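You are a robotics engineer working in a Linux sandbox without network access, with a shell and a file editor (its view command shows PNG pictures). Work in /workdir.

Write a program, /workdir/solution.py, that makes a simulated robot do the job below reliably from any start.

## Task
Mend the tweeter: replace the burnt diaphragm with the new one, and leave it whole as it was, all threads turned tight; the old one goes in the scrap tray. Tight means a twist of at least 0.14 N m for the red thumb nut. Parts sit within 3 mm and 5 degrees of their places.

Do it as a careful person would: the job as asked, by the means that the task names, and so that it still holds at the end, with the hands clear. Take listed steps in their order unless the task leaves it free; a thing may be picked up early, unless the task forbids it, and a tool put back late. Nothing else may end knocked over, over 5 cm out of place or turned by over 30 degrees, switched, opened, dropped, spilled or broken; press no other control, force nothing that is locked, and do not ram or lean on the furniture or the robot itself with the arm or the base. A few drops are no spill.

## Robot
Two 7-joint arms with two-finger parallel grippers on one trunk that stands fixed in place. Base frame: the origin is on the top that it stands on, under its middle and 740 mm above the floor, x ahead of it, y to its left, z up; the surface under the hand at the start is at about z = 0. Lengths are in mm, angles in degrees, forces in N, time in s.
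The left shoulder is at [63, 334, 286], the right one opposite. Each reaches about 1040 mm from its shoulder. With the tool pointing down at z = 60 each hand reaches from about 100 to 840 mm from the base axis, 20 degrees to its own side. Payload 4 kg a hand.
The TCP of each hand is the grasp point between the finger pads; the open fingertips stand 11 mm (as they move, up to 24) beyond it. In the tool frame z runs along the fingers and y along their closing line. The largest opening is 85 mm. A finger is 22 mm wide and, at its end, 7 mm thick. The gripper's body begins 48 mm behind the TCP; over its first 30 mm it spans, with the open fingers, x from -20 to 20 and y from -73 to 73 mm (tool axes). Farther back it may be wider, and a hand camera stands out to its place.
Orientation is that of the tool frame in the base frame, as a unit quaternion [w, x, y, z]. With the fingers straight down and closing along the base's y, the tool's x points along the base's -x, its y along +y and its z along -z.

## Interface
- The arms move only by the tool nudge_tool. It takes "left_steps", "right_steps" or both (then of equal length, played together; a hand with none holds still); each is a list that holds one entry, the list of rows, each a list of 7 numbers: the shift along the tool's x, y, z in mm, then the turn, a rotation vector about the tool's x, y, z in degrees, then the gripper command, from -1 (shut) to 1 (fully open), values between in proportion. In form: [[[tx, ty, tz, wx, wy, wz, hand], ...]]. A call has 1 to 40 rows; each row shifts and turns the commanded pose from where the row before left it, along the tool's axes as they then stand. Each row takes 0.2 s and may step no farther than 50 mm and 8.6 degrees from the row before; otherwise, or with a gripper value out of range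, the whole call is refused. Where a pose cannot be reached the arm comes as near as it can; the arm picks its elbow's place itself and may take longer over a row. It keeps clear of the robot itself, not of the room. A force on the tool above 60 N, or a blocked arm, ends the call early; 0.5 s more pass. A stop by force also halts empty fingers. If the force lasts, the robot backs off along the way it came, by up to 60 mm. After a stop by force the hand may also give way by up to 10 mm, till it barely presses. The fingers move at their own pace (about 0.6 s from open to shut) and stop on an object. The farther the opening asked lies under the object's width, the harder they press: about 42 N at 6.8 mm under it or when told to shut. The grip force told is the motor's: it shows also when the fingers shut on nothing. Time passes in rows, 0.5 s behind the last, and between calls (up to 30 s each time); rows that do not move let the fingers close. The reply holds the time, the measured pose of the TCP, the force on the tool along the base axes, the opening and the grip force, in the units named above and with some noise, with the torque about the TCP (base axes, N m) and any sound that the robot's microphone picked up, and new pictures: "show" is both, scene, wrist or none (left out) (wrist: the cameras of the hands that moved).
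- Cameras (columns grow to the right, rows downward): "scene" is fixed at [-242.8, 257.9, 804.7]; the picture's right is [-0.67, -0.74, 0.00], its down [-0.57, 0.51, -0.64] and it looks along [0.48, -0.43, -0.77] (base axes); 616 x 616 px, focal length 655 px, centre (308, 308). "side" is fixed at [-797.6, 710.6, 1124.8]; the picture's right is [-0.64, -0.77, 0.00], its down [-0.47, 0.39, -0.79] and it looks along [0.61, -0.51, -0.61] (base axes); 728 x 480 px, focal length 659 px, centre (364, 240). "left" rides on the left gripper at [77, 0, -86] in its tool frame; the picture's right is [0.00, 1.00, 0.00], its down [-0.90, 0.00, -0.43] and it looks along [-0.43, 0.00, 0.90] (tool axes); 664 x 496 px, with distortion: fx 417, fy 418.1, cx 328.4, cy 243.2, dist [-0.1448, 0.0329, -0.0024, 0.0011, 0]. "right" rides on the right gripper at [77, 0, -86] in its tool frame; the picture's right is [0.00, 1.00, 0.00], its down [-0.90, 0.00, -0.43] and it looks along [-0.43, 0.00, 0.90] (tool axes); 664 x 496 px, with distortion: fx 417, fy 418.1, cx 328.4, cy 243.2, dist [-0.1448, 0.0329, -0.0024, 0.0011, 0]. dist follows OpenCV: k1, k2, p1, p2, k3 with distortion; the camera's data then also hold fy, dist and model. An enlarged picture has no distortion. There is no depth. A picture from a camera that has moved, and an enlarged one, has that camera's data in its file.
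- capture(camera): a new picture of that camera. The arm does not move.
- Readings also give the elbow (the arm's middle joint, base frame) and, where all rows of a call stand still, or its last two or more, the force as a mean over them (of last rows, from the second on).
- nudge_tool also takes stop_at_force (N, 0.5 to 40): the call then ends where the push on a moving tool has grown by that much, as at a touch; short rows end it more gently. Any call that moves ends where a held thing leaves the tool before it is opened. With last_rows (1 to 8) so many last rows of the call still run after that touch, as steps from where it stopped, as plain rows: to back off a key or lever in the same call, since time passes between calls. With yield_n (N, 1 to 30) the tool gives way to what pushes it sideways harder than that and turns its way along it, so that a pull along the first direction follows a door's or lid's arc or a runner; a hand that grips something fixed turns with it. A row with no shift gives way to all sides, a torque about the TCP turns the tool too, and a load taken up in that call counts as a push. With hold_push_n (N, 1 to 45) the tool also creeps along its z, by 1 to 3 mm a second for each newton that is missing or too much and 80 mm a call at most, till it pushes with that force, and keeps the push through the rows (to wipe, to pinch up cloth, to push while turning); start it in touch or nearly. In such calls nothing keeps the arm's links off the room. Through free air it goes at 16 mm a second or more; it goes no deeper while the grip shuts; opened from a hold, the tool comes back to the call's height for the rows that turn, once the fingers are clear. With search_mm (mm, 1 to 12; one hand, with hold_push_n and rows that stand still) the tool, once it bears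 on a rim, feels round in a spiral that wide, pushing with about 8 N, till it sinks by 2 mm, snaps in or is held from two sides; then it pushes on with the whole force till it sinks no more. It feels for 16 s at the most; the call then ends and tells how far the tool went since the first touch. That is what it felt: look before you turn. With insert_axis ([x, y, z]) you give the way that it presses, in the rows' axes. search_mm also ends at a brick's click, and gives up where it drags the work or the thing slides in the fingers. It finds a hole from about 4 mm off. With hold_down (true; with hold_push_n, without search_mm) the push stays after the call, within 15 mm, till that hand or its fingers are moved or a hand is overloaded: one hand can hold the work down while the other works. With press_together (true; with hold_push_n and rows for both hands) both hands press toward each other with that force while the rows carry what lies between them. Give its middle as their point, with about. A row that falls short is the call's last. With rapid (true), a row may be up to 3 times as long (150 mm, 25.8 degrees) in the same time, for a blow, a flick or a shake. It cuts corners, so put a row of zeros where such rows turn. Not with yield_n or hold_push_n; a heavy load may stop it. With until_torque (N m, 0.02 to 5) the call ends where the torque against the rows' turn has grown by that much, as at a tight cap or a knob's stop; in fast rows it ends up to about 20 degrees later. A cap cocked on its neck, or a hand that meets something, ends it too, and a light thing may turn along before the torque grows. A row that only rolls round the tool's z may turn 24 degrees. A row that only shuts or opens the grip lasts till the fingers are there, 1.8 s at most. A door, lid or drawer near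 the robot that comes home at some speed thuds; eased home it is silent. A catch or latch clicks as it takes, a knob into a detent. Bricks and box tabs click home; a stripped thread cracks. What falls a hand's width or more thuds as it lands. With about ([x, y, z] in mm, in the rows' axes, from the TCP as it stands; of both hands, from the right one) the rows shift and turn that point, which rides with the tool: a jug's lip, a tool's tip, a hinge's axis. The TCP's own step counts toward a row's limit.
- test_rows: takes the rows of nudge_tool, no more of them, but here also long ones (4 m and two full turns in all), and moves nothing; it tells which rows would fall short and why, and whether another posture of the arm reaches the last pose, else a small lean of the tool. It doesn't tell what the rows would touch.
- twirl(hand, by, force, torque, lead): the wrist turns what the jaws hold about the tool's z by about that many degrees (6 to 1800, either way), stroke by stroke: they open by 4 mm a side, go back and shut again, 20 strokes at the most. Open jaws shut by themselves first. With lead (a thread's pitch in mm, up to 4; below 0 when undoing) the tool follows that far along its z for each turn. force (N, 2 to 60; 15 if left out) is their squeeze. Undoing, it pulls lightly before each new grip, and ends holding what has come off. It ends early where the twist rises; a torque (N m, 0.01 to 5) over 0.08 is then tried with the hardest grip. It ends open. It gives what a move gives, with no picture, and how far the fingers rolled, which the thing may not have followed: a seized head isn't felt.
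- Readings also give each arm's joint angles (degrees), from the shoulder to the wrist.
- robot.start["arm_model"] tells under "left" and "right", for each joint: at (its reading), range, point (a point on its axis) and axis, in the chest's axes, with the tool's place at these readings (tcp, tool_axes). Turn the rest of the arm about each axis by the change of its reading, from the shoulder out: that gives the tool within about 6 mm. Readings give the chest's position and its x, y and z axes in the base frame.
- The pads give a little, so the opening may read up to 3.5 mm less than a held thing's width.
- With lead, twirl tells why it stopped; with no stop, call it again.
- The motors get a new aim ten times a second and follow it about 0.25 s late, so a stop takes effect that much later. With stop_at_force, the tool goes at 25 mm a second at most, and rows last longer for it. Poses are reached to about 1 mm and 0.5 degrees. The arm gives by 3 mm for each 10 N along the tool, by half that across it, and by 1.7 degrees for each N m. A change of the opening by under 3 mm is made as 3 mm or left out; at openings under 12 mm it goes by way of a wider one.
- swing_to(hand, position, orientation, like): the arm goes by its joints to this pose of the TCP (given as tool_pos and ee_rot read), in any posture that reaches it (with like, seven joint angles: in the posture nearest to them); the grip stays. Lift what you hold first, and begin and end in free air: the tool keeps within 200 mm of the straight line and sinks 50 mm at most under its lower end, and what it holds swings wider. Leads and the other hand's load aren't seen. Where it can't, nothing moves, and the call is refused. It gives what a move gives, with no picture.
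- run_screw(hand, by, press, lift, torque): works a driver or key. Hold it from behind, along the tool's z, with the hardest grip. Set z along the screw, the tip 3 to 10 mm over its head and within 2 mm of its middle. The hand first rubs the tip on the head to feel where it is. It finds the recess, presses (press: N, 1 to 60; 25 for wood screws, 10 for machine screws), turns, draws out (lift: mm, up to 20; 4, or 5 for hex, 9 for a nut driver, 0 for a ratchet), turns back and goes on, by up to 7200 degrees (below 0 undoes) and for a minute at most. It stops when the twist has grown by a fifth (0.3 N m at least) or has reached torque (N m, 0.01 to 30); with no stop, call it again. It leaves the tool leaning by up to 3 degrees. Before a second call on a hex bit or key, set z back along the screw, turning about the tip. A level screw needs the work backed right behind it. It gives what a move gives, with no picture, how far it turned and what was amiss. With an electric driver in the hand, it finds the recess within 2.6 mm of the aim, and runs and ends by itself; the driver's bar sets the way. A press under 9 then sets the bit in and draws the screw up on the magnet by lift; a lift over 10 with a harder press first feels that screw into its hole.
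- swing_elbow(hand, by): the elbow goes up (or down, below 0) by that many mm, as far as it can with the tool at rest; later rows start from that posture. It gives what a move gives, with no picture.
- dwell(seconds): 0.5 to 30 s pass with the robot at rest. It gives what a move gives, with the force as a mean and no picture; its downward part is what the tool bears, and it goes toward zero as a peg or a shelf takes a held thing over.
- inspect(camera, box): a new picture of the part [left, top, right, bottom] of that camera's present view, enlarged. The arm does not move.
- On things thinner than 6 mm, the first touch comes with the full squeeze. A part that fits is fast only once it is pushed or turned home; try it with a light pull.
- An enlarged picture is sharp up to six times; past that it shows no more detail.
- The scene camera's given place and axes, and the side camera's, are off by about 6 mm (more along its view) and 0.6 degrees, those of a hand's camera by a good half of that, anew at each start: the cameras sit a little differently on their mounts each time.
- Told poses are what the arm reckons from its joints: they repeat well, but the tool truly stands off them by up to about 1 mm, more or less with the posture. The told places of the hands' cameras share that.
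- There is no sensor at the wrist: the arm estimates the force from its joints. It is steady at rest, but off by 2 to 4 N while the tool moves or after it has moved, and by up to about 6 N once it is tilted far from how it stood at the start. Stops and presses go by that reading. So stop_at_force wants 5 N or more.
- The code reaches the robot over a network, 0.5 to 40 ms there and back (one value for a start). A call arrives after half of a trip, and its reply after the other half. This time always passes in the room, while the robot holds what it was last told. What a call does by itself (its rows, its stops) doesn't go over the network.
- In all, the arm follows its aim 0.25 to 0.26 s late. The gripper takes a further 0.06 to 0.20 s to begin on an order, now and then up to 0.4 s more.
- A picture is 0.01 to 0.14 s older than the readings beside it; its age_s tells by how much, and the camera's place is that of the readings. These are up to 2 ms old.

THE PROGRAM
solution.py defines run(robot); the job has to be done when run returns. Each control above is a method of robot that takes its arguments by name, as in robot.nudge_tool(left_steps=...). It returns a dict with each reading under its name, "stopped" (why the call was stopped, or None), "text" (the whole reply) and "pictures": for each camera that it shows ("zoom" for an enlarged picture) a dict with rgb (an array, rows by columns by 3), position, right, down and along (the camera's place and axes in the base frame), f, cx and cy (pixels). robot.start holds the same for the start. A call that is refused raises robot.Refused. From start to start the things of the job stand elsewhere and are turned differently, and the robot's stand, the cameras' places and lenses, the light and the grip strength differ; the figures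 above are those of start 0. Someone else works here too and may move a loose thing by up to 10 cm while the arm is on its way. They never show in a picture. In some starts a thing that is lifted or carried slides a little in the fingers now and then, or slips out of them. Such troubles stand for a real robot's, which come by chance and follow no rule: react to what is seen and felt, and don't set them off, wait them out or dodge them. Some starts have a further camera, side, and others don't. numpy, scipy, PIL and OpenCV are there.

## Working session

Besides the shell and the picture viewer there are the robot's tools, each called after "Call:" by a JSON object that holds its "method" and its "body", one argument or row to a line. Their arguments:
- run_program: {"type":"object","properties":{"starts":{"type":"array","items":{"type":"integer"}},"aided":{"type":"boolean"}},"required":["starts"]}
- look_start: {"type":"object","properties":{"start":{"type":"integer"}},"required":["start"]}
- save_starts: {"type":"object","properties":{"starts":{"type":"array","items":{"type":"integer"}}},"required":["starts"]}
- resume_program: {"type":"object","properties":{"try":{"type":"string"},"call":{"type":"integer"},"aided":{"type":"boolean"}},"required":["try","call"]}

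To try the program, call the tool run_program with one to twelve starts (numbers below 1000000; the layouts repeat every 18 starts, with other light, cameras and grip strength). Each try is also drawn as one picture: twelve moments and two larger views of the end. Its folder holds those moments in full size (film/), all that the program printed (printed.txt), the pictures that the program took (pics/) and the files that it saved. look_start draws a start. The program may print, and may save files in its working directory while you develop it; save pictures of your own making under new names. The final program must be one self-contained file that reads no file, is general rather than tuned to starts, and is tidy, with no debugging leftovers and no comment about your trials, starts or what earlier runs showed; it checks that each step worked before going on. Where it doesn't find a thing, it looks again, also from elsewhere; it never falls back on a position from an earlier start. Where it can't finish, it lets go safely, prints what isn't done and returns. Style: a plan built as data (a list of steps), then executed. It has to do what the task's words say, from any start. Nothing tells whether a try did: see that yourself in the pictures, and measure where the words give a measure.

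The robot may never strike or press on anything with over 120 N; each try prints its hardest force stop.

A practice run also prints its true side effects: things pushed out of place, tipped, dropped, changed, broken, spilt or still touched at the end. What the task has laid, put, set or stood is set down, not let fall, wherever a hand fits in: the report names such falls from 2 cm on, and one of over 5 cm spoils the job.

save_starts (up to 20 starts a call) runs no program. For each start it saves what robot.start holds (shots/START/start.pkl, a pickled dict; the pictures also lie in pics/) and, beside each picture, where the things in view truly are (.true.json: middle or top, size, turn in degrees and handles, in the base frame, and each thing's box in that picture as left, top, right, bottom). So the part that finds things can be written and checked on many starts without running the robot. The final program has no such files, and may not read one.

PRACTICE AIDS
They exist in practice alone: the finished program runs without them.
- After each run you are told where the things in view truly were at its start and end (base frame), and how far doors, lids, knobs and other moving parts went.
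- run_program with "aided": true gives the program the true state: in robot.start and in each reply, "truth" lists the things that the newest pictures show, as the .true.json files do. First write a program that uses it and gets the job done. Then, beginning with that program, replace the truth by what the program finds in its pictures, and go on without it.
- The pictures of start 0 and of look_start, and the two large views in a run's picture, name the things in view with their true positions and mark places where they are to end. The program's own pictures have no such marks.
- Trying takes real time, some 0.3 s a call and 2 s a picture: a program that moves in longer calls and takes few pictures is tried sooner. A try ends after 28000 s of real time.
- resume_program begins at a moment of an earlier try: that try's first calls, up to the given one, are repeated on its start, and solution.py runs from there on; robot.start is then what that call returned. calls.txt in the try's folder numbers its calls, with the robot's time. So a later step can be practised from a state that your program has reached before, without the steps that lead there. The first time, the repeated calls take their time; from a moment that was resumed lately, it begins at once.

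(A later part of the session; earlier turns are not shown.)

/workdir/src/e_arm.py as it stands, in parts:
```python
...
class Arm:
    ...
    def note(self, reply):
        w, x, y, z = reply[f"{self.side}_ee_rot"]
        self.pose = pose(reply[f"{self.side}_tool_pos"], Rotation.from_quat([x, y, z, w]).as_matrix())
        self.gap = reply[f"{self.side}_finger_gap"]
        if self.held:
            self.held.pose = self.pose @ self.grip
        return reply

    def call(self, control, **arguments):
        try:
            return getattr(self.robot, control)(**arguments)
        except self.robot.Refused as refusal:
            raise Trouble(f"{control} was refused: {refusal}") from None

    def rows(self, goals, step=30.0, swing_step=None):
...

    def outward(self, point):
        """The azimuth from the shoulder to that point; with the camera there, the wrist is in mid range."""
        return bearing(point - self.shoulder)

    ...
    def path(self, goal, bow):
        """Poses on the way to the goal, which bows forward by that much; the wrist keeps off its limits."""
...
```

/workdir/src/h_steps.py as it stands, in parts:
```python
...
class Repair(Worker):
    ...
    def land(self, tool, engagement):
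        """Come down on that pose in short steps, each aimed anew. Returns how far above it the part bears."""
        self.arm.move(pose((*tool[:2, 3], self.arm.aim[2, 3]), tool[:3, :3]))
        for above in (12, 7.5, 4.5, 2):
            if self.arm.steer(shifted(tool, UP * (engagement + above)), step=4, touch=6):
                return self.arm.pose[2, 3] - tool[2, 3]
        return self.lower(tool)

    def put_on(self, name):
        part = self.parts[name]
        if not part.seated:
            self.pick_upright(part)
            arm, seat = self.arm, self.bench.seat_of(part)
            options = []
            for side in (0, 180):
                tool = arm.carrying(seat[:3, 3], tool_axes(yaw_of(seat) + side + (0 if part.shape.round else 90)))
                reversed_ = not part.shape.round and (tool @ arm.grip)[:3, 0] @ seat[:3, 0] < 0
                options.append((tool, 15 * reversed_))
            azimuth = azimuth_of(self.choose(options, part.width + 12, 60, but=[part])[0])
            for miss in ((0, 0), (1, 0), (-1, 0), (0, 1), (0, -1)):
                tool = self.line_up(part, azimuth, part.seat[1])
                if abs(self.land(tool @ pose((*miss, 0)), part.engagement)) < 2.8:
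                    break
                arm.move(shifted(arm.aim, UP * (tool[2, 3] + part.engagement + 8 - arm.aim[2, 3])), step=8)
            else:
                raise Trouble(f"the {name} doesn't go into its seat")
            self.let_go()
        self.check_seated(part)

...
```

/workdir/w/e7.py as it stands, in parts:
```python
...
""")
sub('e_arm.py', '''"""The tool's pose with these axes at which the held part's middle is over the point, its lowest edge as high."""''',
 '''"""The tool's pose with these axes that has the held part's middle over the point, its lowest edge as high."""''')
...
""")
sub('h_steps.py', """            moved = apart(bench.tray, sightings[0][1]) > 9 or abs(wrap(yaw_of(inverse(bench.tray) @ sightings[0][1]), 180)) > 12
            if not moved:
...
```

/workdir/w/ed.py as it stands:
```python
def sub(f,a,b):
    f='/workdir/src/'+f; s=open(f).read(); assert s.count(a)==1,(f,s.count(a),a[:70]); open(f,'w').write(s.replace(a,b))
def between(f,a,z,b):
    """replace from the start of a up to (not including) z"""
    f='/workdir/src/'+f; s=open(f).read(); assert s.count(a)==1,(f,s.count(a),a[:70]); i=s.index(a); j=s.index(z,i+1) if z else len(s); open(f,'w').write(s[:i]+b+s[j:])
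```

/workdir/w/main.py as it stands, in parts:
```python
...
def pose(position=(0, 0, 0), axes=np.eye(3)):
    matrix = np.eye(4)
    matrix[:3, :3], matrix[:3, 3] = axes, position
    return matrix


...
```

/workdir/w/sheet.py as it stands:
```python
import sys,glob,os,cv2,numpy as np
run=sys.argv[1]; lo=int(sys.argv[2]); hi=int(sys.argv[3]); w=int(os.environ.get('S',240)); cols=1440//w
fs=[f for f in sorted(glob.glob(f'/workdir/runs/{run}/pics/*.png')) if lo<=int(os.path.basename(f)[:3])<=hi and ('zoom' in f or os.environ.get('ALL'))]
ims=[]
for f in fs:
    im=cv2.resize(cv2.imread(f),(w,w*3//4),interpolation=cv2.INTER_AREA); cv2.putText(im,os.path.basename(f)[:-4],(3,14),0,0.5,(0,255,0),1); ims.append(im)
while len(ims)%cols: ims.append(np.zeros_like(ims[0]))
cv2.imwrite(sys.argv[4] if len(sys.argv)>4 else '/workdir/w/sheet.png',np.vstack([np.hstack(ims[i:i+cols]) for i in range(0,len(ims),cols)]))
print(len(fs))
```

```bash
cd /workdir; cat > w/e8.py <<'EOF'
import sys; sys.path.insert(0,'/workdir/w')
from ed import *
sub('e_arm.py', '''    def outward(self, point):
''', '''    def feel_in(self):
        """Press the held part lightly on the rim that it bears on, and feel round till it sinks."""
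        steps = {f"{self.side}_steps": [self.rows([self.aim])]}
        self.note(self.call("nudge_tool", **steps, hold_push_n=8, search_mm=3))
        self.aim = self.pose

    def outward(self, point):
''')
sub('h_steps.py', """                if abs(self.land(tool @ pose((*miss, 0)), part.engagement)) < 2.8:
                    break
""", """                early = self.land(tool @ pose((*miss, 0)), part.engagement)
                if early > 2 and part.shape is RING:  # it has little play, and no coil that rubbing would harm
                    arm.feel_in()
                    early = arm.pose[2, 3] - tool[2, 3]
                if abs(early) < 2.8:
                    break
""")
EOF
python3 w/e8.py && w/build final && python3 w/unused.py; python3 w/sheet.py 015_start203 300 420 w/s203.png; python3 w/sheet.py 015_start212 240 330 w/s212.png; python3 - <<'EOF'
import cv2,numpy as np
cv2.imwrite('/workdir/w/sheet.png',np.vstack([cv2.imread('/workdir/w/s203.png'),cv2.imread('/workdir/w/s212.png')]))
EOF
```

```text
1681 solution.py
never loaded ['run', '__init__', '_']
[]
14
18
```

View /workdir/w/sheet.png

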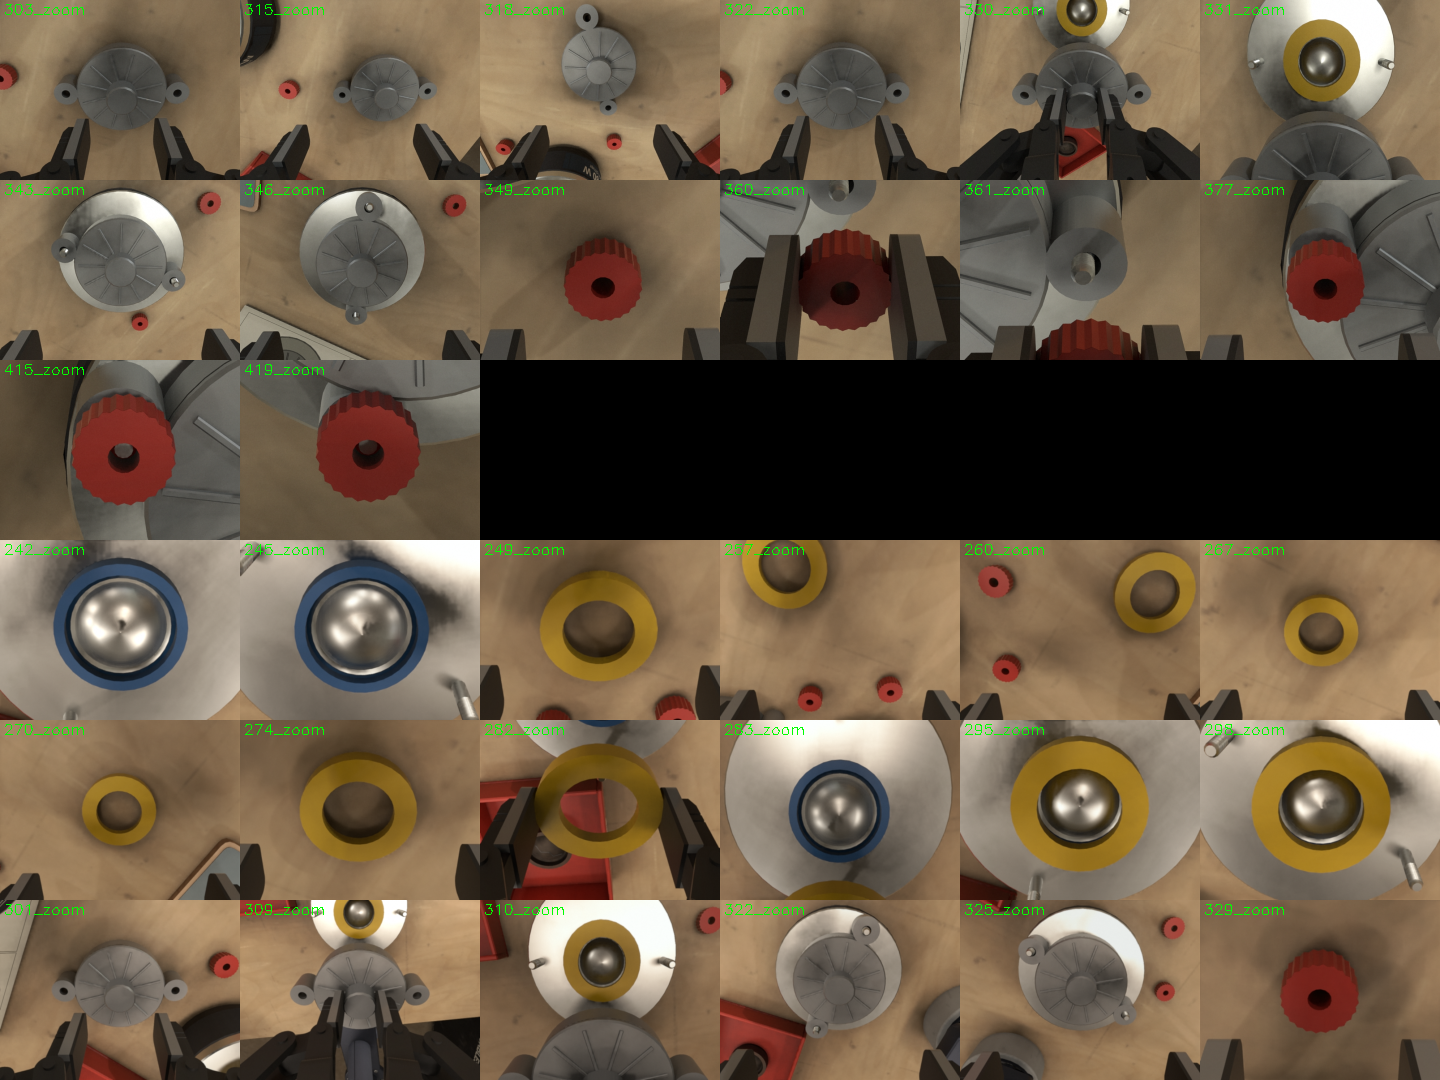

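Call:
{"method": "run_program", "body": {
  "starts": [214,215,216,217,218,219,220,221,222,223,224,225]
}}

```text
start 214: the program ran to its end; ended at 773 s after 411 calls; force stops 0; side effects: none; picture: runs/019_start214/film.png
truly, at the start (base frame, mm): tweeter magnet middle [205.0, -34.0, 43.0], turned -123.0 degrees; new diaphragm middle [320.0, -255.0, 18.0], turned 53.0 degrees; tweeter cover middle [205.0, -34.0, 75.0], turned -123.0 degrees; red thumb nut middle [178.0, -75.0, 85.0], turned -123.0 degrees; red thumb nut middle [231.0, 8.0, 85.0], turned -123.0 degrees; scrap tray top [265.0, 170.0, 4.0], turned -92.0 degrees; tweeter leaflet middle [533.0, -101.0, 133.0], turned -73.0 degrees; spares board middle [252.0, -284.0, 4.0], turned -102.0 degrees; scrap tray middle [265.0, 170.0, 15.0], turned -92.0 degrees
truly, at the end (base frame, mm): tweeter magnet middle [205.0, -34.0, 43.0], turned -123.0 degrees; new diaphragm middle [205.0, -34.0, 59.0], turned -3.0 degrees; tweeter cover middle [204.0, -33.0, 75.0], turned -123.0 degrees; red thumb nut middle [178.0, -75.0, 85.0], turned 77.0 degrees; red thumb nut middle [231.0, 8.0, 85.0], turned 61.0 degrees; burnt diaphragm middle [267.0, 168.0, 14.0], turned -38.0 degrees; scrap tray top [265.0, 170.0, 4.0], turned -92.0 degrees; scrap tray middle [265.0, 170.0, 15.0], turned -92.0 degrees; blue shorts middle [103.0, -593.0, 90.0], its own corners (two of the hem, then the upper outer ends) [[123.0, -549.0, 67.0], [-26.0, -567.0, 25.0], [-7.0, -662.0, 33.0], [136.0, -669.0, 24.0]], the middle of its top edge [35.0, -605.0, 40.0], 18% lying open; tweeter leaflet middle [533.0, -101.0, 133.0], turned -73.0 degrees; beige shorts middle [100.0, -584.0, 30.0], its own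 corners (two of the hem, then the upper outer ends) [[109.0, -538.0, 5.0], [-23.0, -548.0, 5.0], [-20.0, -652.0, 9.0], [129.0, -677.0, 6.0]], the middle of its top edge [23.0, -604.0, 5.0], 18% lying open; teal t-shirt middle [380.0, -582.0, 48.0], its own corners (two of the hem, then the upper outer ends) [[372.0, -488.0, 7.0], [400.0, -592.0, 6.0], [251.0, -501.0, 16.0], [440.0, -513.0, 5.0]], the middle of its top edge [348.0, -692.0, 9.0], 12% lying open
1. find the tweeter
2. find the scrap tray
3. have the new diaphragm within reach
4. take off the first nut
5. take off the second nut
6. take off the cover
7. take off the clamp ring
8. put the burnt diaphragm in the scrap tray
9. seat the new diaphragm
10. put the clamp ring back
11. put the cover back
12. screw the first nut tight
13. screw the second nut tight
14. see that the burnt diaphragm is still in the tray
15. draw the hand back
The tweeter is mended.

start 215: the program ran to its end; ended at 814 s after 430 calls; force stops 0; side effects: none; picture: runs/019_start215/film.png
truly, at the start (base frame, mm): tweeter magnet middle [423.0, -222.0, 43.0], turned -34.0 degrees; new diaphragm middle [638.0, -52.0, 18.0], turned 48.0 degrees; tweeter cover middle [423.0, -222.0, 75.0], turned -34.0 degrees; red thumb nut middle [463.0, -249.0, 85.0], turned -34.0 degrees; red thumb nut middle [382.0, -194.0, 85.0], turned -34.0 degrees; scrap tray top [232.0, -82.0, 4.0], turned -5.0 degrees; tweeter leaflet middle [459.0, 172.0, 133.0], turned 14.0 degrees; spares board middle [680.0, -98.0, 4.0], turned -5.0 degrees; scrap tray middle [232.0, -82.0, 15.0], turned -5.0 degrees
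truly, at the end (base frame, mm): tweeter magnet middle [422.0, -224.0, 43.0], turned -35.0 degrees; new diaphragm middle [423.0, -224.0, 59.0], turned -5.0 degrees; tweeter cover middle [422.0, -224.0, 75.0], turned -35.0 degrees; red thumb nut middle [463.0, -252.0, 85.0], turned -174.0 degrees; red thumb nut middle [382.0, -196.0, 85.0], turned 144.0 degrees; burnt diaphragm middle [233.0, -83.0, 14.0], turned 47.0 degrees; scrap tray top [232.0, -82.0, 4.0], turned -5.0 degrees; cable reeler supply drum middle [220.0, 630.0, 290.0], turned to 0.0 degrees (shut 0.0, open 360.0); scrap tray middle [232.0, -82.0, 15.0], turned -5.0 degrees
truly, parts that move: cable reeler supply drum turns from 0 (shut) to 360 (open) degrees: 0 at the start, 0 to 0 on the way, 0 at the end
1. find the tweeter
2. find the scrap tray
3. have the new diaphragm within reach
4. take off the first nut
5. take off the second nut
6. take off the cover
7. take off the clamp ring
8. put the burnt diaphragm in the scrap tray
9. seat the new diaphragm
10. put the clamp ring back
11. put the cover back
12. screw the first nut tight
13. screw the second nut tight
14. see that the burnt diaphragm is still in the tray
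15. draw the hand back
The tweeter is mended.

start 216: the program ran to its end; ended at 845 s after 467 calls; force stops 0; side effects: none; picture: runs/019_start216/film.png
truly, at the start (base frame, mm): tweeter magnet middle [172.0, -103.0, 43.0], turned -114.0 degrees; new diaphragm middle [213.0, -371.0, 18.0], turned -137.0 degrees; tweeter cover middle [172.0, -103.0, 75.0], turned -114.0 degrees; red thumb nut middle [153.0, -147.0, 85.0], turned -114.0 degrees; red thumb nut middle [192.0, -58.0, 85.0], turned -114.0 degrees; scrap tray top [205.0, 139.0, 4.0], turned -117.0 degrees; tweeter leaflet middle [476.0, -6.0, 133.0], turned -78.0 degrees; teal t-shirt middle [381.0, -582.0, 48.0], its own corners (two of the hem, then the upper outer ends) [[373.0, -488.0, 7.0], [400.0, -592.0, 6.0], [252.0, -501.0, 16.0], [440.0, -513.0, 5.0]], the middle of its top edge [349.0, -692.0, 9.0], 12% lying open; spares board middle [230.0, -302.0, 4.0], turned -80.0 degrees
truly, at the end (base frame, mm): tweeter magnet middle [173.0, -103.0, 43.0], turned -114.0 degrees; new diaphragm middle [173.0, -103.0, 59.0], turned -114.0 degrees; tweeter cover middle [173.0, -103.0, 75.0], turned -115.0 degrees; red thumb nut middle [153.0, -148.0, 85.0], turned 63.0 degrees; red thumb nut middle [193.0, -58.0, 85.0], turned 79.0 degrees; burnt diaphragm middle [214.0, 121.0, 14.0], turned -53.0 degrees; scrap tray top [205.0, 139.0, 4.0], turned -117.0 degrees; scrap tray middle [205.0, 139.0, 15.0], turned -117.0 degrees; blue shorts middle [103.0, -593.0, 90.0], its own corners (two of the hem, then the upper outer ends) [[123.0, -549.0, 67.0], [-26.0, -567.0, 25.0], [-7.0, -662.0, 33.0], [136.0, -669.0, 24.0]], the middle of its top edge [35.0, -605.0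, 40.0], 18% lying open; tweeter leaflet middle [476.0, -6.0, 133.0], turned -78.0 degrees; spares board middle [230.0, -302.0, 4.0], turned -80.0 degrees; beige shorts middle [101.0, -583.0, 30.0], its own corners (two of the hem, then the upper outer ends) [[109.0, -538.0, 5.0], [-22.0, -548.0, 5.0], [-20.0, -652.0, 9.0], [129.0, -677.0, 6.0]], the middle of its top edge [23.0, -604.0, 5.0], 18% lying open; teal t-shirt middle [381.0, -582.0, 48.0], its own corners (two of the hem, then the upper outer ends) [[373.0, -488.0, 7.0], [400.0, -592.0, 6.0], [252.0, -501.0, 16.0], [440.0, -513.0, 5.0]], the middle of its top edge [349.0, -692.0, 9.0], 12% lying open
1. find the tweeter
2. find the scrap tray
3. have the new diaphragm within reach
4. take off the first nut
5. take off the second nut
6. take off the cover
7. take off the clamp ring
8. put the burnt diaphragm in the scrap tray
9. seat the new diaphragm
10. put the clamp ring back
11. put the cover back
12. screw the first nut tight
13. screw the second nut tight
14. see that the burnt diaphragm is still in the tray
15. draw the hand back
The tweeter is mended.

start 217: the program ran to its end; ended at 751 s after 406 calls; force stops 0; side effects: none; picture: runs/019_start217/film.png
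truly, at the start (base frame, mm): tweeter magnet middle [371.0, -168.0, 43.0], turned -30.0 degrees; new diaphragm middle [605.0, -75.0, 18.0], turned -95.0 degrees; tweeter cover middle [371.0, -168.0, 75.0], turned -30.0 degrees; red thumb nut middle [414.0, -192.0, 85.0], turned -30.0 degrees; red thumb nut middle [329.0, -143.0, 85.0], turned -30.0 degrees; scrap tray top [136.0, -124.0, 4.0], turned -17.0 degrees; tweeter leaflet middle [355.0, 141.0, 133.0], turned 15.0 degrees; spares board middle [574.0, -109.0, 4.0], turned -3.0 degrees
truly, at the end (base frame, mm): tweeter magnet middle [370.0, -166.0, 43.0], turned -30.0 degrees; new diaphragm middle [370.0, -166.0, 59.0], turned -150.0 degrees; tweeter cover middle [371.0, -166.0, 75.0], turned -30.0 degrees; red thumb nut middle [413.0, -191.0, 85.0], turned 158.0 degrees; red thumb nut middle [328.0, -141.0, 85.0], turned 155.0 degrees; burnt diaphragm middle [138.0, -117.0, 14.0], turned 70.0 degrees; scrap tray top [136.0, -124.0, 4.0], turned -17.0 degrees; cable reeler supply drum middle [170.0, 630.0, 290.0], turned to 0.0 degrees (shut 0.0, open 360.0); cable reeler crank middle [606.0, 630.0, 302.0], turned to 0.0 degrees (shut 0.0, open 360.0); scrap tray middle [136.0, -124.0, 15.0], turned -17.0 degrees; spares board middle [574.0, -109.0, 4.0], turned -3.0 degrees; tweeter leaflet middle [355.0, 141.0, 133.0], turned 15.0 degrees
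truly, parts that move: cable reeler supply drum turns from 0 (shut) to 360 (open) degrees: 0 at the start, 0 to 0 on the way, 0 at the end; cable reeler crank turns from 0 (shut) to 360 (open) degrees: 0 at the start, 0 to 0 on the way, 0 at the end
1. find the tweeter
2. find the scrap tray
3. have the new diaphragm within reach
4. take off the first nut
5. take off the second nut
6. take off the cover
7. take off the clamp ring
8. put the burnt diaphragm in the scrap tray
9. seat the new diaphragm
10. put the clamp ring back
11. put the cover back
12. screw the first nut tight
13. screw the second nut tight
14. see that the burnt diaphragm is still in the tray
15. draw the hand back
The tweeter is mended.

start 218: the program ran to its end; ended at 850 s after 465 calls; force stops 0; side effects: none; picture: runs/019_start218/film.png
truly, at the start (base frame, mm): tweeter magnet middle [396.0, -60.0, 43.0], turned -59.0 degrees; new diaphragm middle [635.0, -45.0, 18.0], turned 85.0 degrees; tweeter cover middle [396.0, -60.0, 75.0], turned -59.0 degrees; red thumb nut middle [422.0, -102.0, 85.0], turned -59.0 degrees; red thumb nut middle [370.0, -18.0, 85.0], turned -59.0 degrees; scrap tray top [176.0, -116.0, 4.0], turned -20.0 degrees; tweeter leaflet middle [449.0, 158.0, 133.0], turned -4.0 degrees; spares board middle [688.0, -59.0, 4.0], turned 0.0 degrees
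truly, at the end (base frame, mm): tweeter magnet middle [395.0, -61.0, 43.0], turned -60.0 degrees; new diaphragm middle [396.0, -60.0, 59.0], turned 179.0 degrees; tweeter cover middle [395.0, -60.0, 75.0], turned -59.0 degrees; red thumb nut middle [420.0, -103.0, 85.0], turned 150.0 degrees; red thumb nut middle [370.0, -18.0, 85.0], turned -149.0 degrees; burnt diaphragm middle [189.0, -108.0, 14.0], turned -117.0 degrees; scrap tray top [176.0, -116.0, 4.0], turned -20.0 degrees; cable reeler supply drum middle [220.0, 630.0, 290.0], turned to 0.0 degrees (shut 0.0, open 360.0); scrap tray middle [176.0, -116.0, 15.0], turned -20.0 degrees; tweeter leaflet middle [449.0, 158.0, 133.0], turned -4.0 degrees; cable reeler crank middle [656.0, 630.0, 302.0], turned to 0.0 degrees (shut 0.0, open 360.0)
truly, parts that move: cable reeler supply drum turns from 0 (shut) to 360 (open) degrees: 0 at the start, 0 to 0 on the way, 0 at the end; cable reeler crank turns from 0 (shut) to 360 (open) degrees: 0 at the start, 0 to 0 on the way, 0 at the end
1. find the tweeter
2. find the scrap tray
3. have the new diaphragm within reach
4. take off the first nut
  the first nut slipped out of the fingers
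5. take off the second nut
6. take off the cover
7. take off the clamp ring
8. put the burnt diaphragm in the scrap tray
9. seat the new diaphragm
10. put the clamp ring back
11. put the cover back
  the cover slipped out of the fingers
12. screw the first nut tight
13. screw the second nut tight
14. see that the burnt diaphragm is still in the tray
15. draw the hand back
The tweeter is mended.

start 219: the program ran to its end; ended at 755 s after 406 calls; force stops 0; side effects: none; picture: runs/019_start219/film.png
truly, at the start (base frame, mm): tweeter magnet middle [409.0, -186.0, 43.0], turned 9.0 degrees; new diaphragm middle [568.0, -106.0, 18.0], turned -143.0 degrees; tweeter cover middle [409.0, -186.0, 75.0], turned 9.0 degrees; red thumb nut middle [458.0, -179.0, 85.0], turned 9.0 degrees; red thumb nut middle [361.0, -194.0, 85.0], turned 9.0 degrees; scrap tray top [146.0, -101.0, 4.0], turned 10.0 degrees; tweeter leaflet middle [338.0, 135.0, 133.0], turned 1.0 degrees; spares board middle [623.0, -132.0, 4.0], turned 5.0 degrees
truly, at the end (base frame, mm): tweeter magnet middle [409.0, -185.0, 43.0], turned 8.0 degrees; new diaphragm middle [410.0, -186.0, 60.0], turned -159.0 degrees; tweeter cover middle [410.0, -185.0, 75.0], turned 7.0 degrees; red thumb nut middle [458.0, -179.0, 85.0], turned -157.0 degrees; red thumb nut middle [361.0, -192.0, 85.0], turned -121.0 degrees; burnt diaphragm middle [146.0, -89.0, 14.0], turned 69.0 degrees; scrap tray top [146.0, -101.0, 4.0], turned 10.0 degrees; scrap tray middle [146.0, -101.0, 15.0], turned 10.0 degrees; spares board middle [623.0, -132.0, 4.0], turned 5.0 degrees; tweeter leaflet middle [338.0, 135.0, 133.0], turned 1.0 degrees
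1. find the tweeter
2. find the scrap tray
3. have the new diaphragm within reach
4. take off the first nut
5. take off the second nut
6. take off the cover
7. take off the clamp ring
8. put the burnt diaphragm in the scrap tray
9. seat the new diaphragm
10. put the clamp ring back
11. put the cover back
12. screw the first nut tight
13. screw the second nut tight
14. see that the burnt diaphragm is still in the tray
15. draw the hand back
The tweeter is mended.

start 220: the program ran to its end; ended at 795 s after 420 calls; force stops 0; side effects: none; picture: runs/019_start220/film.png
truly, at the start (base frame, mm): tweeter magnet middle [212.0, -113.0, 43.0], turned -36.0 degrees; new diaphragm middle [309.0, -390.0, 18.0], turned -112.0 degrees; tweeter cover middle [212.0, -113.0, 75.0], turned -36.0 degrees; red thumb nut middle [252.0, -142.0, 85.0], turned -36.0 degrees; red thumb nut middle [173.0, -84.0, 85.0], turned -36.0 degrees; scrap tray top [267.0, 125.0, 4.0], turned -104.0 degrees; tweeter leaflet middle [522.0, -132.0, 133.0], turned -90.0 degrees; spares board middle [277.0, -361.0, 4.0], turned -70.0 degrees; teal t-shirt middle [380.0, -582.0, 48.0], its own corners (two of the hem, then the upper outer ends) [[372.0, -488.0, 7.0], [400.0, -592.0, 6.0], [251.0, -501.0, 16.0], [440.0, -513.0, 5.0]], the middle of its top edge [348.0, -692.0, 9.0], 12% lying open; scrap tray middle [267.0, 125.0, 15.0], turned -104.0 degrees
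truly, at the end (base frame, mm): tweeter magnet middle [212.0, -113.0, 43.0], turned -36.0 degrees; new diaphragm middle [213.0, -113.0, 60.0], turned -79.0 degrees; tweeter cover middle [213.0, -114.0, 75.0], turned -37.0 degrees; red thumb nut middle [252.0, -142.0, 85.0], turned 171.0 degrees; red thumb nut middle [173.0, -84.0, 85.0], turned 149.0 degrees; burnt diaphragm middle [266.0, 123.0, 14.0], turned -45.0 degrees; scrap tray top [267.0, 125.0, 4.0], turned -104.0 degrees; scrap tray middle [267.0, 125.0, 15.0], turned -104.0 degrees; blue shorts middle [103.0, -593.0, 90.0], its own corners (two of the hem, then the upper outer ends) [[123.0, -549.0, 67.0], [-26.0, -567.0, 25.0], [-7.0, -662.0, 33.0], [136.0, -669.0, 24.0]], the middle of its top edge [35.0, -605.0, 40.0], 18% lying open; tweeter leaflet middle [522.0, -132.0, 133.0], turned -90.0 degrees; beige shorts middle [100.0, -584.0, 30.0], its own corners (two of the hem, then the upper outer ends) [[109.0, -538.0, 5.0], [-23.0, -548.0, 5.0], [-20.0, -652.0, 9.0], [129.0, -677.0, 6.0]], the middle of its top edge [23.0, -604.0, 5.0], 18% lying open; teal t-shirt middle [380.0, -582.0, 48.0], its own corners (two of the hem, then the upper outer ends) [[372.0, -488.0, 7.0], [400.0, -592.0, 6.0], [251.0, -501.0, 16.0], [440.0, -513.0, 5.0]], the middle of its top edge [348.0, -692.0, 9.0], 12% lying open
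1. find the tweeter
2. find the scrap tray
3. have the new diaphragm within reach
4. take off the first nut
5. take off the second nut
6. take off the cover
7. take off the clamp ring
8. put the burnt diaphragm in the scrap tray
9. seat the new diaphragm
10. put the clamp ring back
11. put the cover back
12. screw the first nut tight
13. screw the second nut tight
14. see that the burnt diaphragm is still in the tray
15. draw the hand back
The tweeter is mended.

start 221: the program ran to its end; ended at 798 s after 407 calls; force stops 0; side effects: none; picture: runs/019_start221/film.png
truly, at the start (base frame, mm): tweeter magnet middle [457.0, -64.0, 43.0], turned -73.0 degrees; new diaphragm middle [660.0, -24.0, 15.0], turned 118.0 degrees; tweeter cover middle [457.0, -64.0, 75.0], turned -73.0 degrees; red thumb nut middle [472.0, -111.0, 85.0], turned -73.0 degrees; red thumb nut middle [442.0, -17.0, 85.0], turned -73.0 degrees; scrap tray top [167.0, -122.0, 4.0], turned -29.0 degrees; tweeter leaflet middle [367.0, 190.0, 133.0], turned -7.0 degrees; spares board middle [654.0, -109.0, 4.0], turned 9.0 degrees
truly, at the end (base frame, mm): tweeter magnet middle [457.0, -63.0, 43.0], turned -73.0 degrees; new diaphragm middle [457.0, -63.0, 59.0], turned -163.0 degrees; tweeter cover middle [457.0, -64.0, 75.0], turned -73.0 degrees; red thumb nut middle [471.0, -110.0, 85.0], turned 142.0 degrees; red thumb nut middle [442.0, -17.0, 85.0], turned 112.0 degrees; burnt diaphragm middle [170.0, -119.0, 14.0], turned -117.0 degrees; scrap tray top [167.0, -122.0, 4.0], turned -29.0 degrees; cable reeler supply drum middle [220.0, 630.0, 290.0], turned to 0.0 degrees (shut 0.0, open 360.0); tweeter leaflet middle [367.0, 190.0, 133.0],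 turned -7.0 degrees; cable reeler crank middle [656.0, 630.0, 302.0], turned to 0.0 degrees (shut 0.0, open 360.0); scrap tray middle [167.0, -122.0, 15.0], turned -29.0 degrees; spares board middle [654.0, -109.0, 4.0], turned 9.0 degrees
truly, parts that move: cable reeler supply drum turns from 0 (shut) to 360 (open) degrees: 0 at the start, 0 to 0 on the way, 0 at the end; cable reeler crank turns from 0 (shut) to 360 (open) degrees: 0 at the start, 0 to 0 on the way, 0 at the end
1. find the tweeter
2. find the scrap tray
3. have the new diaphragm within reach
4. take off the first nut
5. take off the second nut
6. take off the cover
7. take off the clamp ring
8. put the burnt diaphragm in the scrap tray
9. seat the new diaphragm
10. put the clamp ring back
11. put the cover back
12. screw the first nut tight
13. screw the second nut tight
14. see that the burnt diaphragm is still in the tray
15. draw the hand back
The tweeter is mended.

start 222: the program ran to its end; ended at 810 s after 442 calls; force stops 0; side effects: none; picture: runs/019_start222/film.png
truly, at the start (base frame, mm): tweeter magnet middle [190.0, -61.0, 43.0], turned -71.0 degrees; new diaphragm middle [297.0, -334.0, 18.0], turned -59.0 degrees; tweeter cover middle [190.0, -61.0, 75.0], turned -71.0 degrees; red thumb nut middle [206.0, -107.0, 85.0], turned -71.0 degrees; red thumb nut middle [174.0, -15.0, 85.0], turned -71.0 degrees; scrap tray top [183.0, 170.0, 4.0], turned -78.0 degrees; tweeter leaflet middle [533.0, -19.0, 133.0], turned -80.0 degrees; spares board middle [277.0, -271.0, 4.0], turned -52.0 degrees; scrap tray middle [183.0, 170.0, 15.0], turned -78.0 degrees
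truly, at the end (base frame, mm): tweeter magnet middle [190.0, -61.0, 43.0], turned -71.0 degrees; new diaphragm middle [190.0, -61.0, 60.0], turned -58.0 degrees; tweeter cover middle [189.0, -61.0, 75.0], turned -71.0 degrees; red thumb nut middle [206.0, -107.0, 85.0], turned 138.0 degrees; red thumb nut middle [174.0, -15.0, 85.0], turned 88.0 degrees; burnt diaphragm middle [186.0, 156.0, 14.0], turned -53.0 degrees; scrap tray top [183.0, 169.0, 4.0], turned -78.0 degrees; scrap tray middle [183.0, 169.0, 15.0], turned -78.0 degrees; blue shorts middle [103.0, -593.0, 90.0], its own corners (two of the hem, then the upper outer ends) [[123.0, -549.0, 67.0], [-26.0, -567.0, 25.0], [-7.0, -662.0, 33.0], [136.0, -669.0, 24.0]], the middle of its top edge [35.0, -605.0, 40.0], 18% lying open; tweeter leaflet middle [533.0, -19.0, 133.0], turned -80.0 degrees; spares board middle [277.0, -271.0, 4.0], turned -52.0 degrees; beige shorts middle [100.0, -584.0, 30.0], its own corners (two of the hem, then the upper outer ends) [[109.0, -538.0, 5.0], [-23.0, -548.0, 5.0], [-20.0, -652.0, 9.0], [129.0, -677.0, 6.0]], the middle of its top edge [23.0, -604.0, 5.0], 18% lying open; teal t-shirt middle [380.0, -582.0, 48.0], its own corners (two of the hem, then the upper outer ends) [[372.0, -488.0, 7.0], [400.0, -592.0, 6.0], [251.0, -501.0, 16.0], [440.0, -513.0, 5.0]], the middle of its top edge [348.0, -692.0, 9.0], 12% lying open
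1. find the tweeter
2. find the scrap tray
3. have the new diaphragm within reach
4. take off the first nut
5. take off the second nut
6. take off the cover
7. take off the clamp ring
8. put the burnt diaphragm in the scrap tray
9. seat the new diaphragm
10. put the clamp ring back
11. put the cover back
12. screw the first nut tight
  the first nut slipped out of the fingers
13. screw the second nut tight
14. see that the burnt diaphragm is still in the tray
15. draw the hand back
The tweeter is mended.

start 223: the program ran to its end; ended at 1559 s after 658 calls; force stops 0; side effects: cd cover on the floor; picture: runs/019_start223/film.png
truly, at the start (base frame, mm): tweeter magnet middle [173.0, -149.0, 43.0], turned -80.0 degrees; new diaphragm middle [190.0, -396.0, 14.0], turned -16.0 degrees; tweeter cover middle [173.0, -149.0, 75.0], turned -80.0 degrees; red thumb nut middle [182.0, -197.0, 85.0], turned -80.0 degrees; red thumb nut middle [165.0, -100.0, 85.0], turned -80.0 degrees; scrap tray top [264.0, 143.0, 4.0], turned -101.0 degrees; tweeter leaflet middle [557.0, -77.0, 133.0], turned -102.0 degrees; teal t-shirt middle [381.0, -582.0, 48.0], its own corners (two of the hem, then the upper outer ends) [[373.0, -488.0, 7.0], [400.0, -592.0, 6.0], [252.0, -501.0, 16.0], [440.0, -513.0, 5.0]], the middle of its top edge [349.0, -692.0, 9.0], 12% lying open; spares board middle [264.0, -332.0, 4.0], turned -94.0 degrees; scrap tray middle [264.0, 143.0, 15.0], turned -101.0 degrees
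truly, at the end (base frame, mm): tweeter magnet middle [174.0, -148.0, 43.0], turned -80.0 degrees; new diaphragm middle [174.0, -148.0, 59.0], turned 35.0 degrees; clamp ring middle [168.0, -149.0, 71.0], turned -78.0 degrees; tweeter cover middle [-619.0, 73.0, -721.0], turned 56.0 degrees; red thumb nut middle [213.0, -34.0, 7.0], turned 2.0 degrees; red thumb nut middle [268.0, -198.0, 7.0], turned -2.0 degrees; burnt diaphragm middle [266.0, 141.0, 14.0], turned -43.0 degrees; scrap tray top [264.0, 143.0, 4.0], turned -101.0 degrees; spares board middle [264.0, -332.0, 4.0], turned -94.0 degrees; scrap tray middle [264.0, 143.0, 15.0], turned -101.0 degrees; blue shorts middle [103.0, -593.0, 90.0], its own corners (two of the hem, then the upper outer ends) [[123.0, -549.0, 67.0], [-26.0, -567.0, 25.0], [-7.0, -662.0, 33.0], [136.0, -669.0, 24.0]], the middle of its top edge [35.0, -605.0, 40.0], 18% lying open; tweeter leaflet middle [557.0, -77.0, 133.0], turned -102.0 degrees; beige shorts middle [101.0, -583.0, 30.0], its own corners (two of the hem, then the upper outer ends) [[109.0, -538.0, 5.0], [-22.0, -548.0, 5.0], [-20.0, -652.0, 9.0], [129.0, -677.0, 6.0]], the middle of its top edge [23.0, -604.0, 5.0], 18% lying open; teal t-shirt middle [381.0, -582.0, 48.0], its own corners (two of the hem, then the upper outer ends) [[373.0, -488.0, 7.0], [400.0, -592.0, 6.0], [252.0, -501.0, 16.0], [440.0, -513.0, 5.0]], the middle of its top edge [349.0, -692.0, 9.0], 12% lying open
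1. find the tweeter
2. find the scrap tray
3. have the new diaphragm within reach
4. take off the first nut
5. take off the second nut
6. take off the cover
7. take off the clamp ring
8. put the burnt diaphragm in the scrap tray
9. seat the new diaphragm
10. put the clamp ring back
11. put the cover back
  the cover slipped out of the fingers
  the cover is nowhere to be seen
  the cover is nowhere to be seen
Not done: put the cover back; screw the first nut tight; screw the second nut tight; see that the burnt diaphragm is still in the tray; draw the hand back.

start 224: the program ran to its end; ended at 780 s after 406 calls; force stops 0; side effects: none; picture: runs/019_start224/film.png
truly, at the start (base frame, mm): tweeter magnet middle [170.0, -95.0, 43.0], turned -112.0 degrees; new diaphragm middle [316.0, -264.0, 14.0], turned -95.0 degrees; tweeter cover middle [170.0, -95.0, 75.0], turned -112.0 degrees; red thumb nut middle [152.0, -141.0, 85.0], turned -112.0 degrees; red thumb nut middle [188.0, -50.0, 85.0], turned -112.0 degrees; scrap tray top [230.0, 129.0, 4.0], turned -77.0 degrees; tweeter leaflet middle [522.0, -27.0, 133.0], turned -85.0 degrees; spares board middle [252.0, -347.0, 4.0], turned -77.0 degrees; teal t-shirt middle [380.0, -582.0, 48.0], its own corners (two of the hem, then the upper outer ends) [[372.0, -488.0, 7.0], [400.0, -592.0, 6.0], [251.0, -501.0, 16.0], [440.0, -513.0, 5.0]], the middle of its top edge [348.0, -692.0, 9.0], 12% lying open; scrap tray middle [230.0, 129.0, 15.0], turned -77.0 degrees
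truly, at the end (base frame, mm): tweeter magnet middle [169.0, -95.0, 43.0], turned -111.0 degrees; new diaphragm middle [169.0, -95.0, 59.0], turned -141.0 degrees; tweeter cover middle [170.0, -95.0, 75.0], turned -112.0 degrees; red thumb nut middle [151.0, -140.0, 85.0], turned 110.0 degrees; red thumb nut middle [187.0, -49.0, 85.0], turned 72.0 degrees; burnt diaphragm middle [229.0, 129.0, 14.0], turned -50.0 degrees; scrap tray top [230.0, 129.0, 4.0], turned -77.0 degrees; scrap tray middle [230.0, 129.0, 15.0], turned -77.0 degrees; blue shorts middle [103.0, -593.0, 90.0], its own corners (two of the hem, then the upper outer ends) [[123.0, -549.0, 67.0], [-26.0, -567.0, 25.0], [-7.0, -662.0, 33.0], [136.0, -669.0, 24.0]], the middle of its top edge [35.0, -605.0, 40.0], 18% lying open; beige shorts middle [100.0, -584.0, 30.0], its own corners (two of the hem, then the upper outer ends) [[109.0, -538.0, 5.0], [-23.0, -548.0, 5.0], [-20.0, -652.0, 9.0], [129.0, -677.0, 6.0]], the middle of its top edge [23.0, -604.0, 5.0], 18% lying open; teal t-shirt middle [380.0, -582.0, 48.0], its own corners (two of the hem, then the upper outer ends) [[372.0, -488.0, 7.0], [400.0, -592.0, 6.0], [251.0, -501.0, 16.0], [440.0, -513.0, 5.0]], the middle of its top edge [348.0, -692.0, 9.0], 12% lying open; tweeter leaflet middle [522.0, -27.0, 133.0], turned -85.0 degrees
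1. find the tweeter
2. find the scrap tray
3. have the new diaphragm within reach
4. take off the first nut
5. take off the second nut
6. take off the cover
7. take off the clamp ring
8. put the burnt diaphragm in the scrap tray
9. seat the new diaphragm
10. put the clamp ring back
11. put the cover back
12. screw the first nut tight
13. screw the second nut tight
14. see that the burnt diaphragm is still in the tray
15. draw the hand back
The tweeter is mended.

start 225: the program ran to its end; ended at 758 s after 411 calls; force stops 0; side effects: none; picture: runs/019_start225/film.png
truly, at the start (base frame, mm): tweeter magnet middle [197.0, -17.0, 43.0], turned -97.0 degrees; new diaphragm middle [239.0, -302.0, 18.0], turned 110.0 degrees; tweeter cover middle [197.0, -17.0, 75.0], turned -97.0 degrees; red thumb nut middle [191.0, -65.0, 85.0], turned -97.0 degrees; red thumb nut middle [203.0, 32.0, 85.0], turned -97.0 degrees; scrap tray top [202.0, 164.0, 4.0], turned -105.0 degrees; tweeter leaflet middle [536.0, 32.0, 133.0], turned -102.0 degrees; spares board middle [283.0, -274.0, 4.0], turned -79.0 degrees; scrap tray middle [202.0, 164.0, 15.0], turned -105.0 degrees
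truly, at the end (base frame, mm): tweeter magnet middle [197.0, -16.0, 43.0], turned -97.0 degrees; tweeter cover middle [197.0, -17.0, 75.0], turned -97.0 degrees; red thumb nut middle [190.0, -64.0, 85.0], turned 108.0 degrees; red thumb nut middle [203.0, 33.0, 85.0], turned 96.0 degrees; burnt diaphragm middle [201.0, 166.0, 14.0], turned -50.0 degrees; scrap tray top [202.0, 163.0, 4.0], turned -105.0 degrees; scrap tray middle [202.0, 163.0, 15.0], turned -105.0 degrees; blue shorts middle [103.0, -593.0, 90.0], its own corners (two of the hem, then the upper outer ends) [[123.0, -549.0, 67.0], [-26.0, -567.0, 25.0], [-7.0, -662.0, 33.0], [136.0, -669.0, 24.0]], the middle of its top edge [35.0, -605.0, 40.0], 18% lying open; tweeter leaflet middle [536.0, 32.0, 133.0], turned -102.0 degrees; beige shorts middle [101.0, -583.0, 30.0], its own corners (two of the hem, then the upper outer ends) [[109.0, -538.0, 5.0], [-22.0, -548.0, 5.0], [-20.0, -652.0, 9.0], [129.0, -677.0, 6.0]], the middle of its top edge [23.0, -604.0, 5.0], 18% lying open; teal t-shirt middle [381.0, -582.0, 48.0], its own corners (two of the hem, then the upper outer ends) [[373.0, -488.0, 7.0], [400.0, -592.0, 6.0], [252.0, -501.0, 16.0], [440.0, -513.0, 5.0]], the middle of its top edge [349.0, -692.0, 9.0], 12% lying open
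1. find the tweeter
2. find the scrap tray
3. have the new diaphragm within reach
4. take off the first nut
5. take off the second nut
6. take off the cover
7. take off the clamp ring
8. put the burnt diaphragm in the scrap tray
9. seat the new diaphragm
10. put the clamp ring back
11. put the cover back
12. screw the first nut tight
13. screw the second nut tight
14. see that the burnt diaphragm is still in the tray
15. draw the hand back
The tweeter is mended.
```

```bash
cd /workdir; ALL=1 python3 w/sheet.py 019_start223 285 365; sed -n 255,305p runs/019_start223/calls.txt | tr '\n' ';'; ls runs/019_start223/film
```

```text
16
255 457.4 s test_rows;256 460.7 s nudge_tool;257 460.8 s inspect;258 461.2 s inspect;259 462.4 s nudge_tool;260 464.3 s nudge_tool;261 465.2 s nudge_tool;262 465.9 s nudge_tool;263 466.6 s nudge_tool;264 468.9 s nudge_tool;265 469.8 s nudge_tool;266 470.9 s nudge_tool;267 471.4 s test_rows;268 472.3 s nudge_tool;269 472.3 s inspect;270 472.6 s test_rows;271 476.3 s nudge_tool;272 476.3 s inspect;273 476.7 s test_rows;274 480.4 s nudge_tool;275 480.4 s inspect;276 482.6 s nudge_tool;277 483.7 s nudge_tool;278 485.3 s nudge_tool;279 486.2 s nudge_tool;280 486.5 s test_rows;281 486.8 s test_rows;282 489.7 s nudge_tool;283 489.7 s inspect;284 490.0 s inspect;285 491.0 s nudge_tool;286 493.1 s nudge_tool;287 494.0 s nudge_tool;288 494.7 s nudge_tool;289 495.4 s nudge_tool;290 497.1 s nudge_tool;291 498.0 s nudge_tool;292 499.1 s nudge_tool;293 499.6 s test_rows;294 500.5 s nudge_tool;295 500.5 s inspect;296 500.8 s test_rows;297 504.5 s nudge_tool;298 504.5 s inspect;299 504.9 s test_rows;300 508.6 s nudge_tool;301 508.6 s inspect;302 511.0 s nudge_tool;303 512.1 s nudge_tool;304 513.2 s nudge_tool;305 514.1 s nudge_tool;00_0s.png
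01_43s.png
02_76s.png
03_136s.png
04_229s.png
05_331s.png
06_509s.png
07_671s.png
08_867s.png
09_1082s.png
10_1280s.png
11_1559s.png
```

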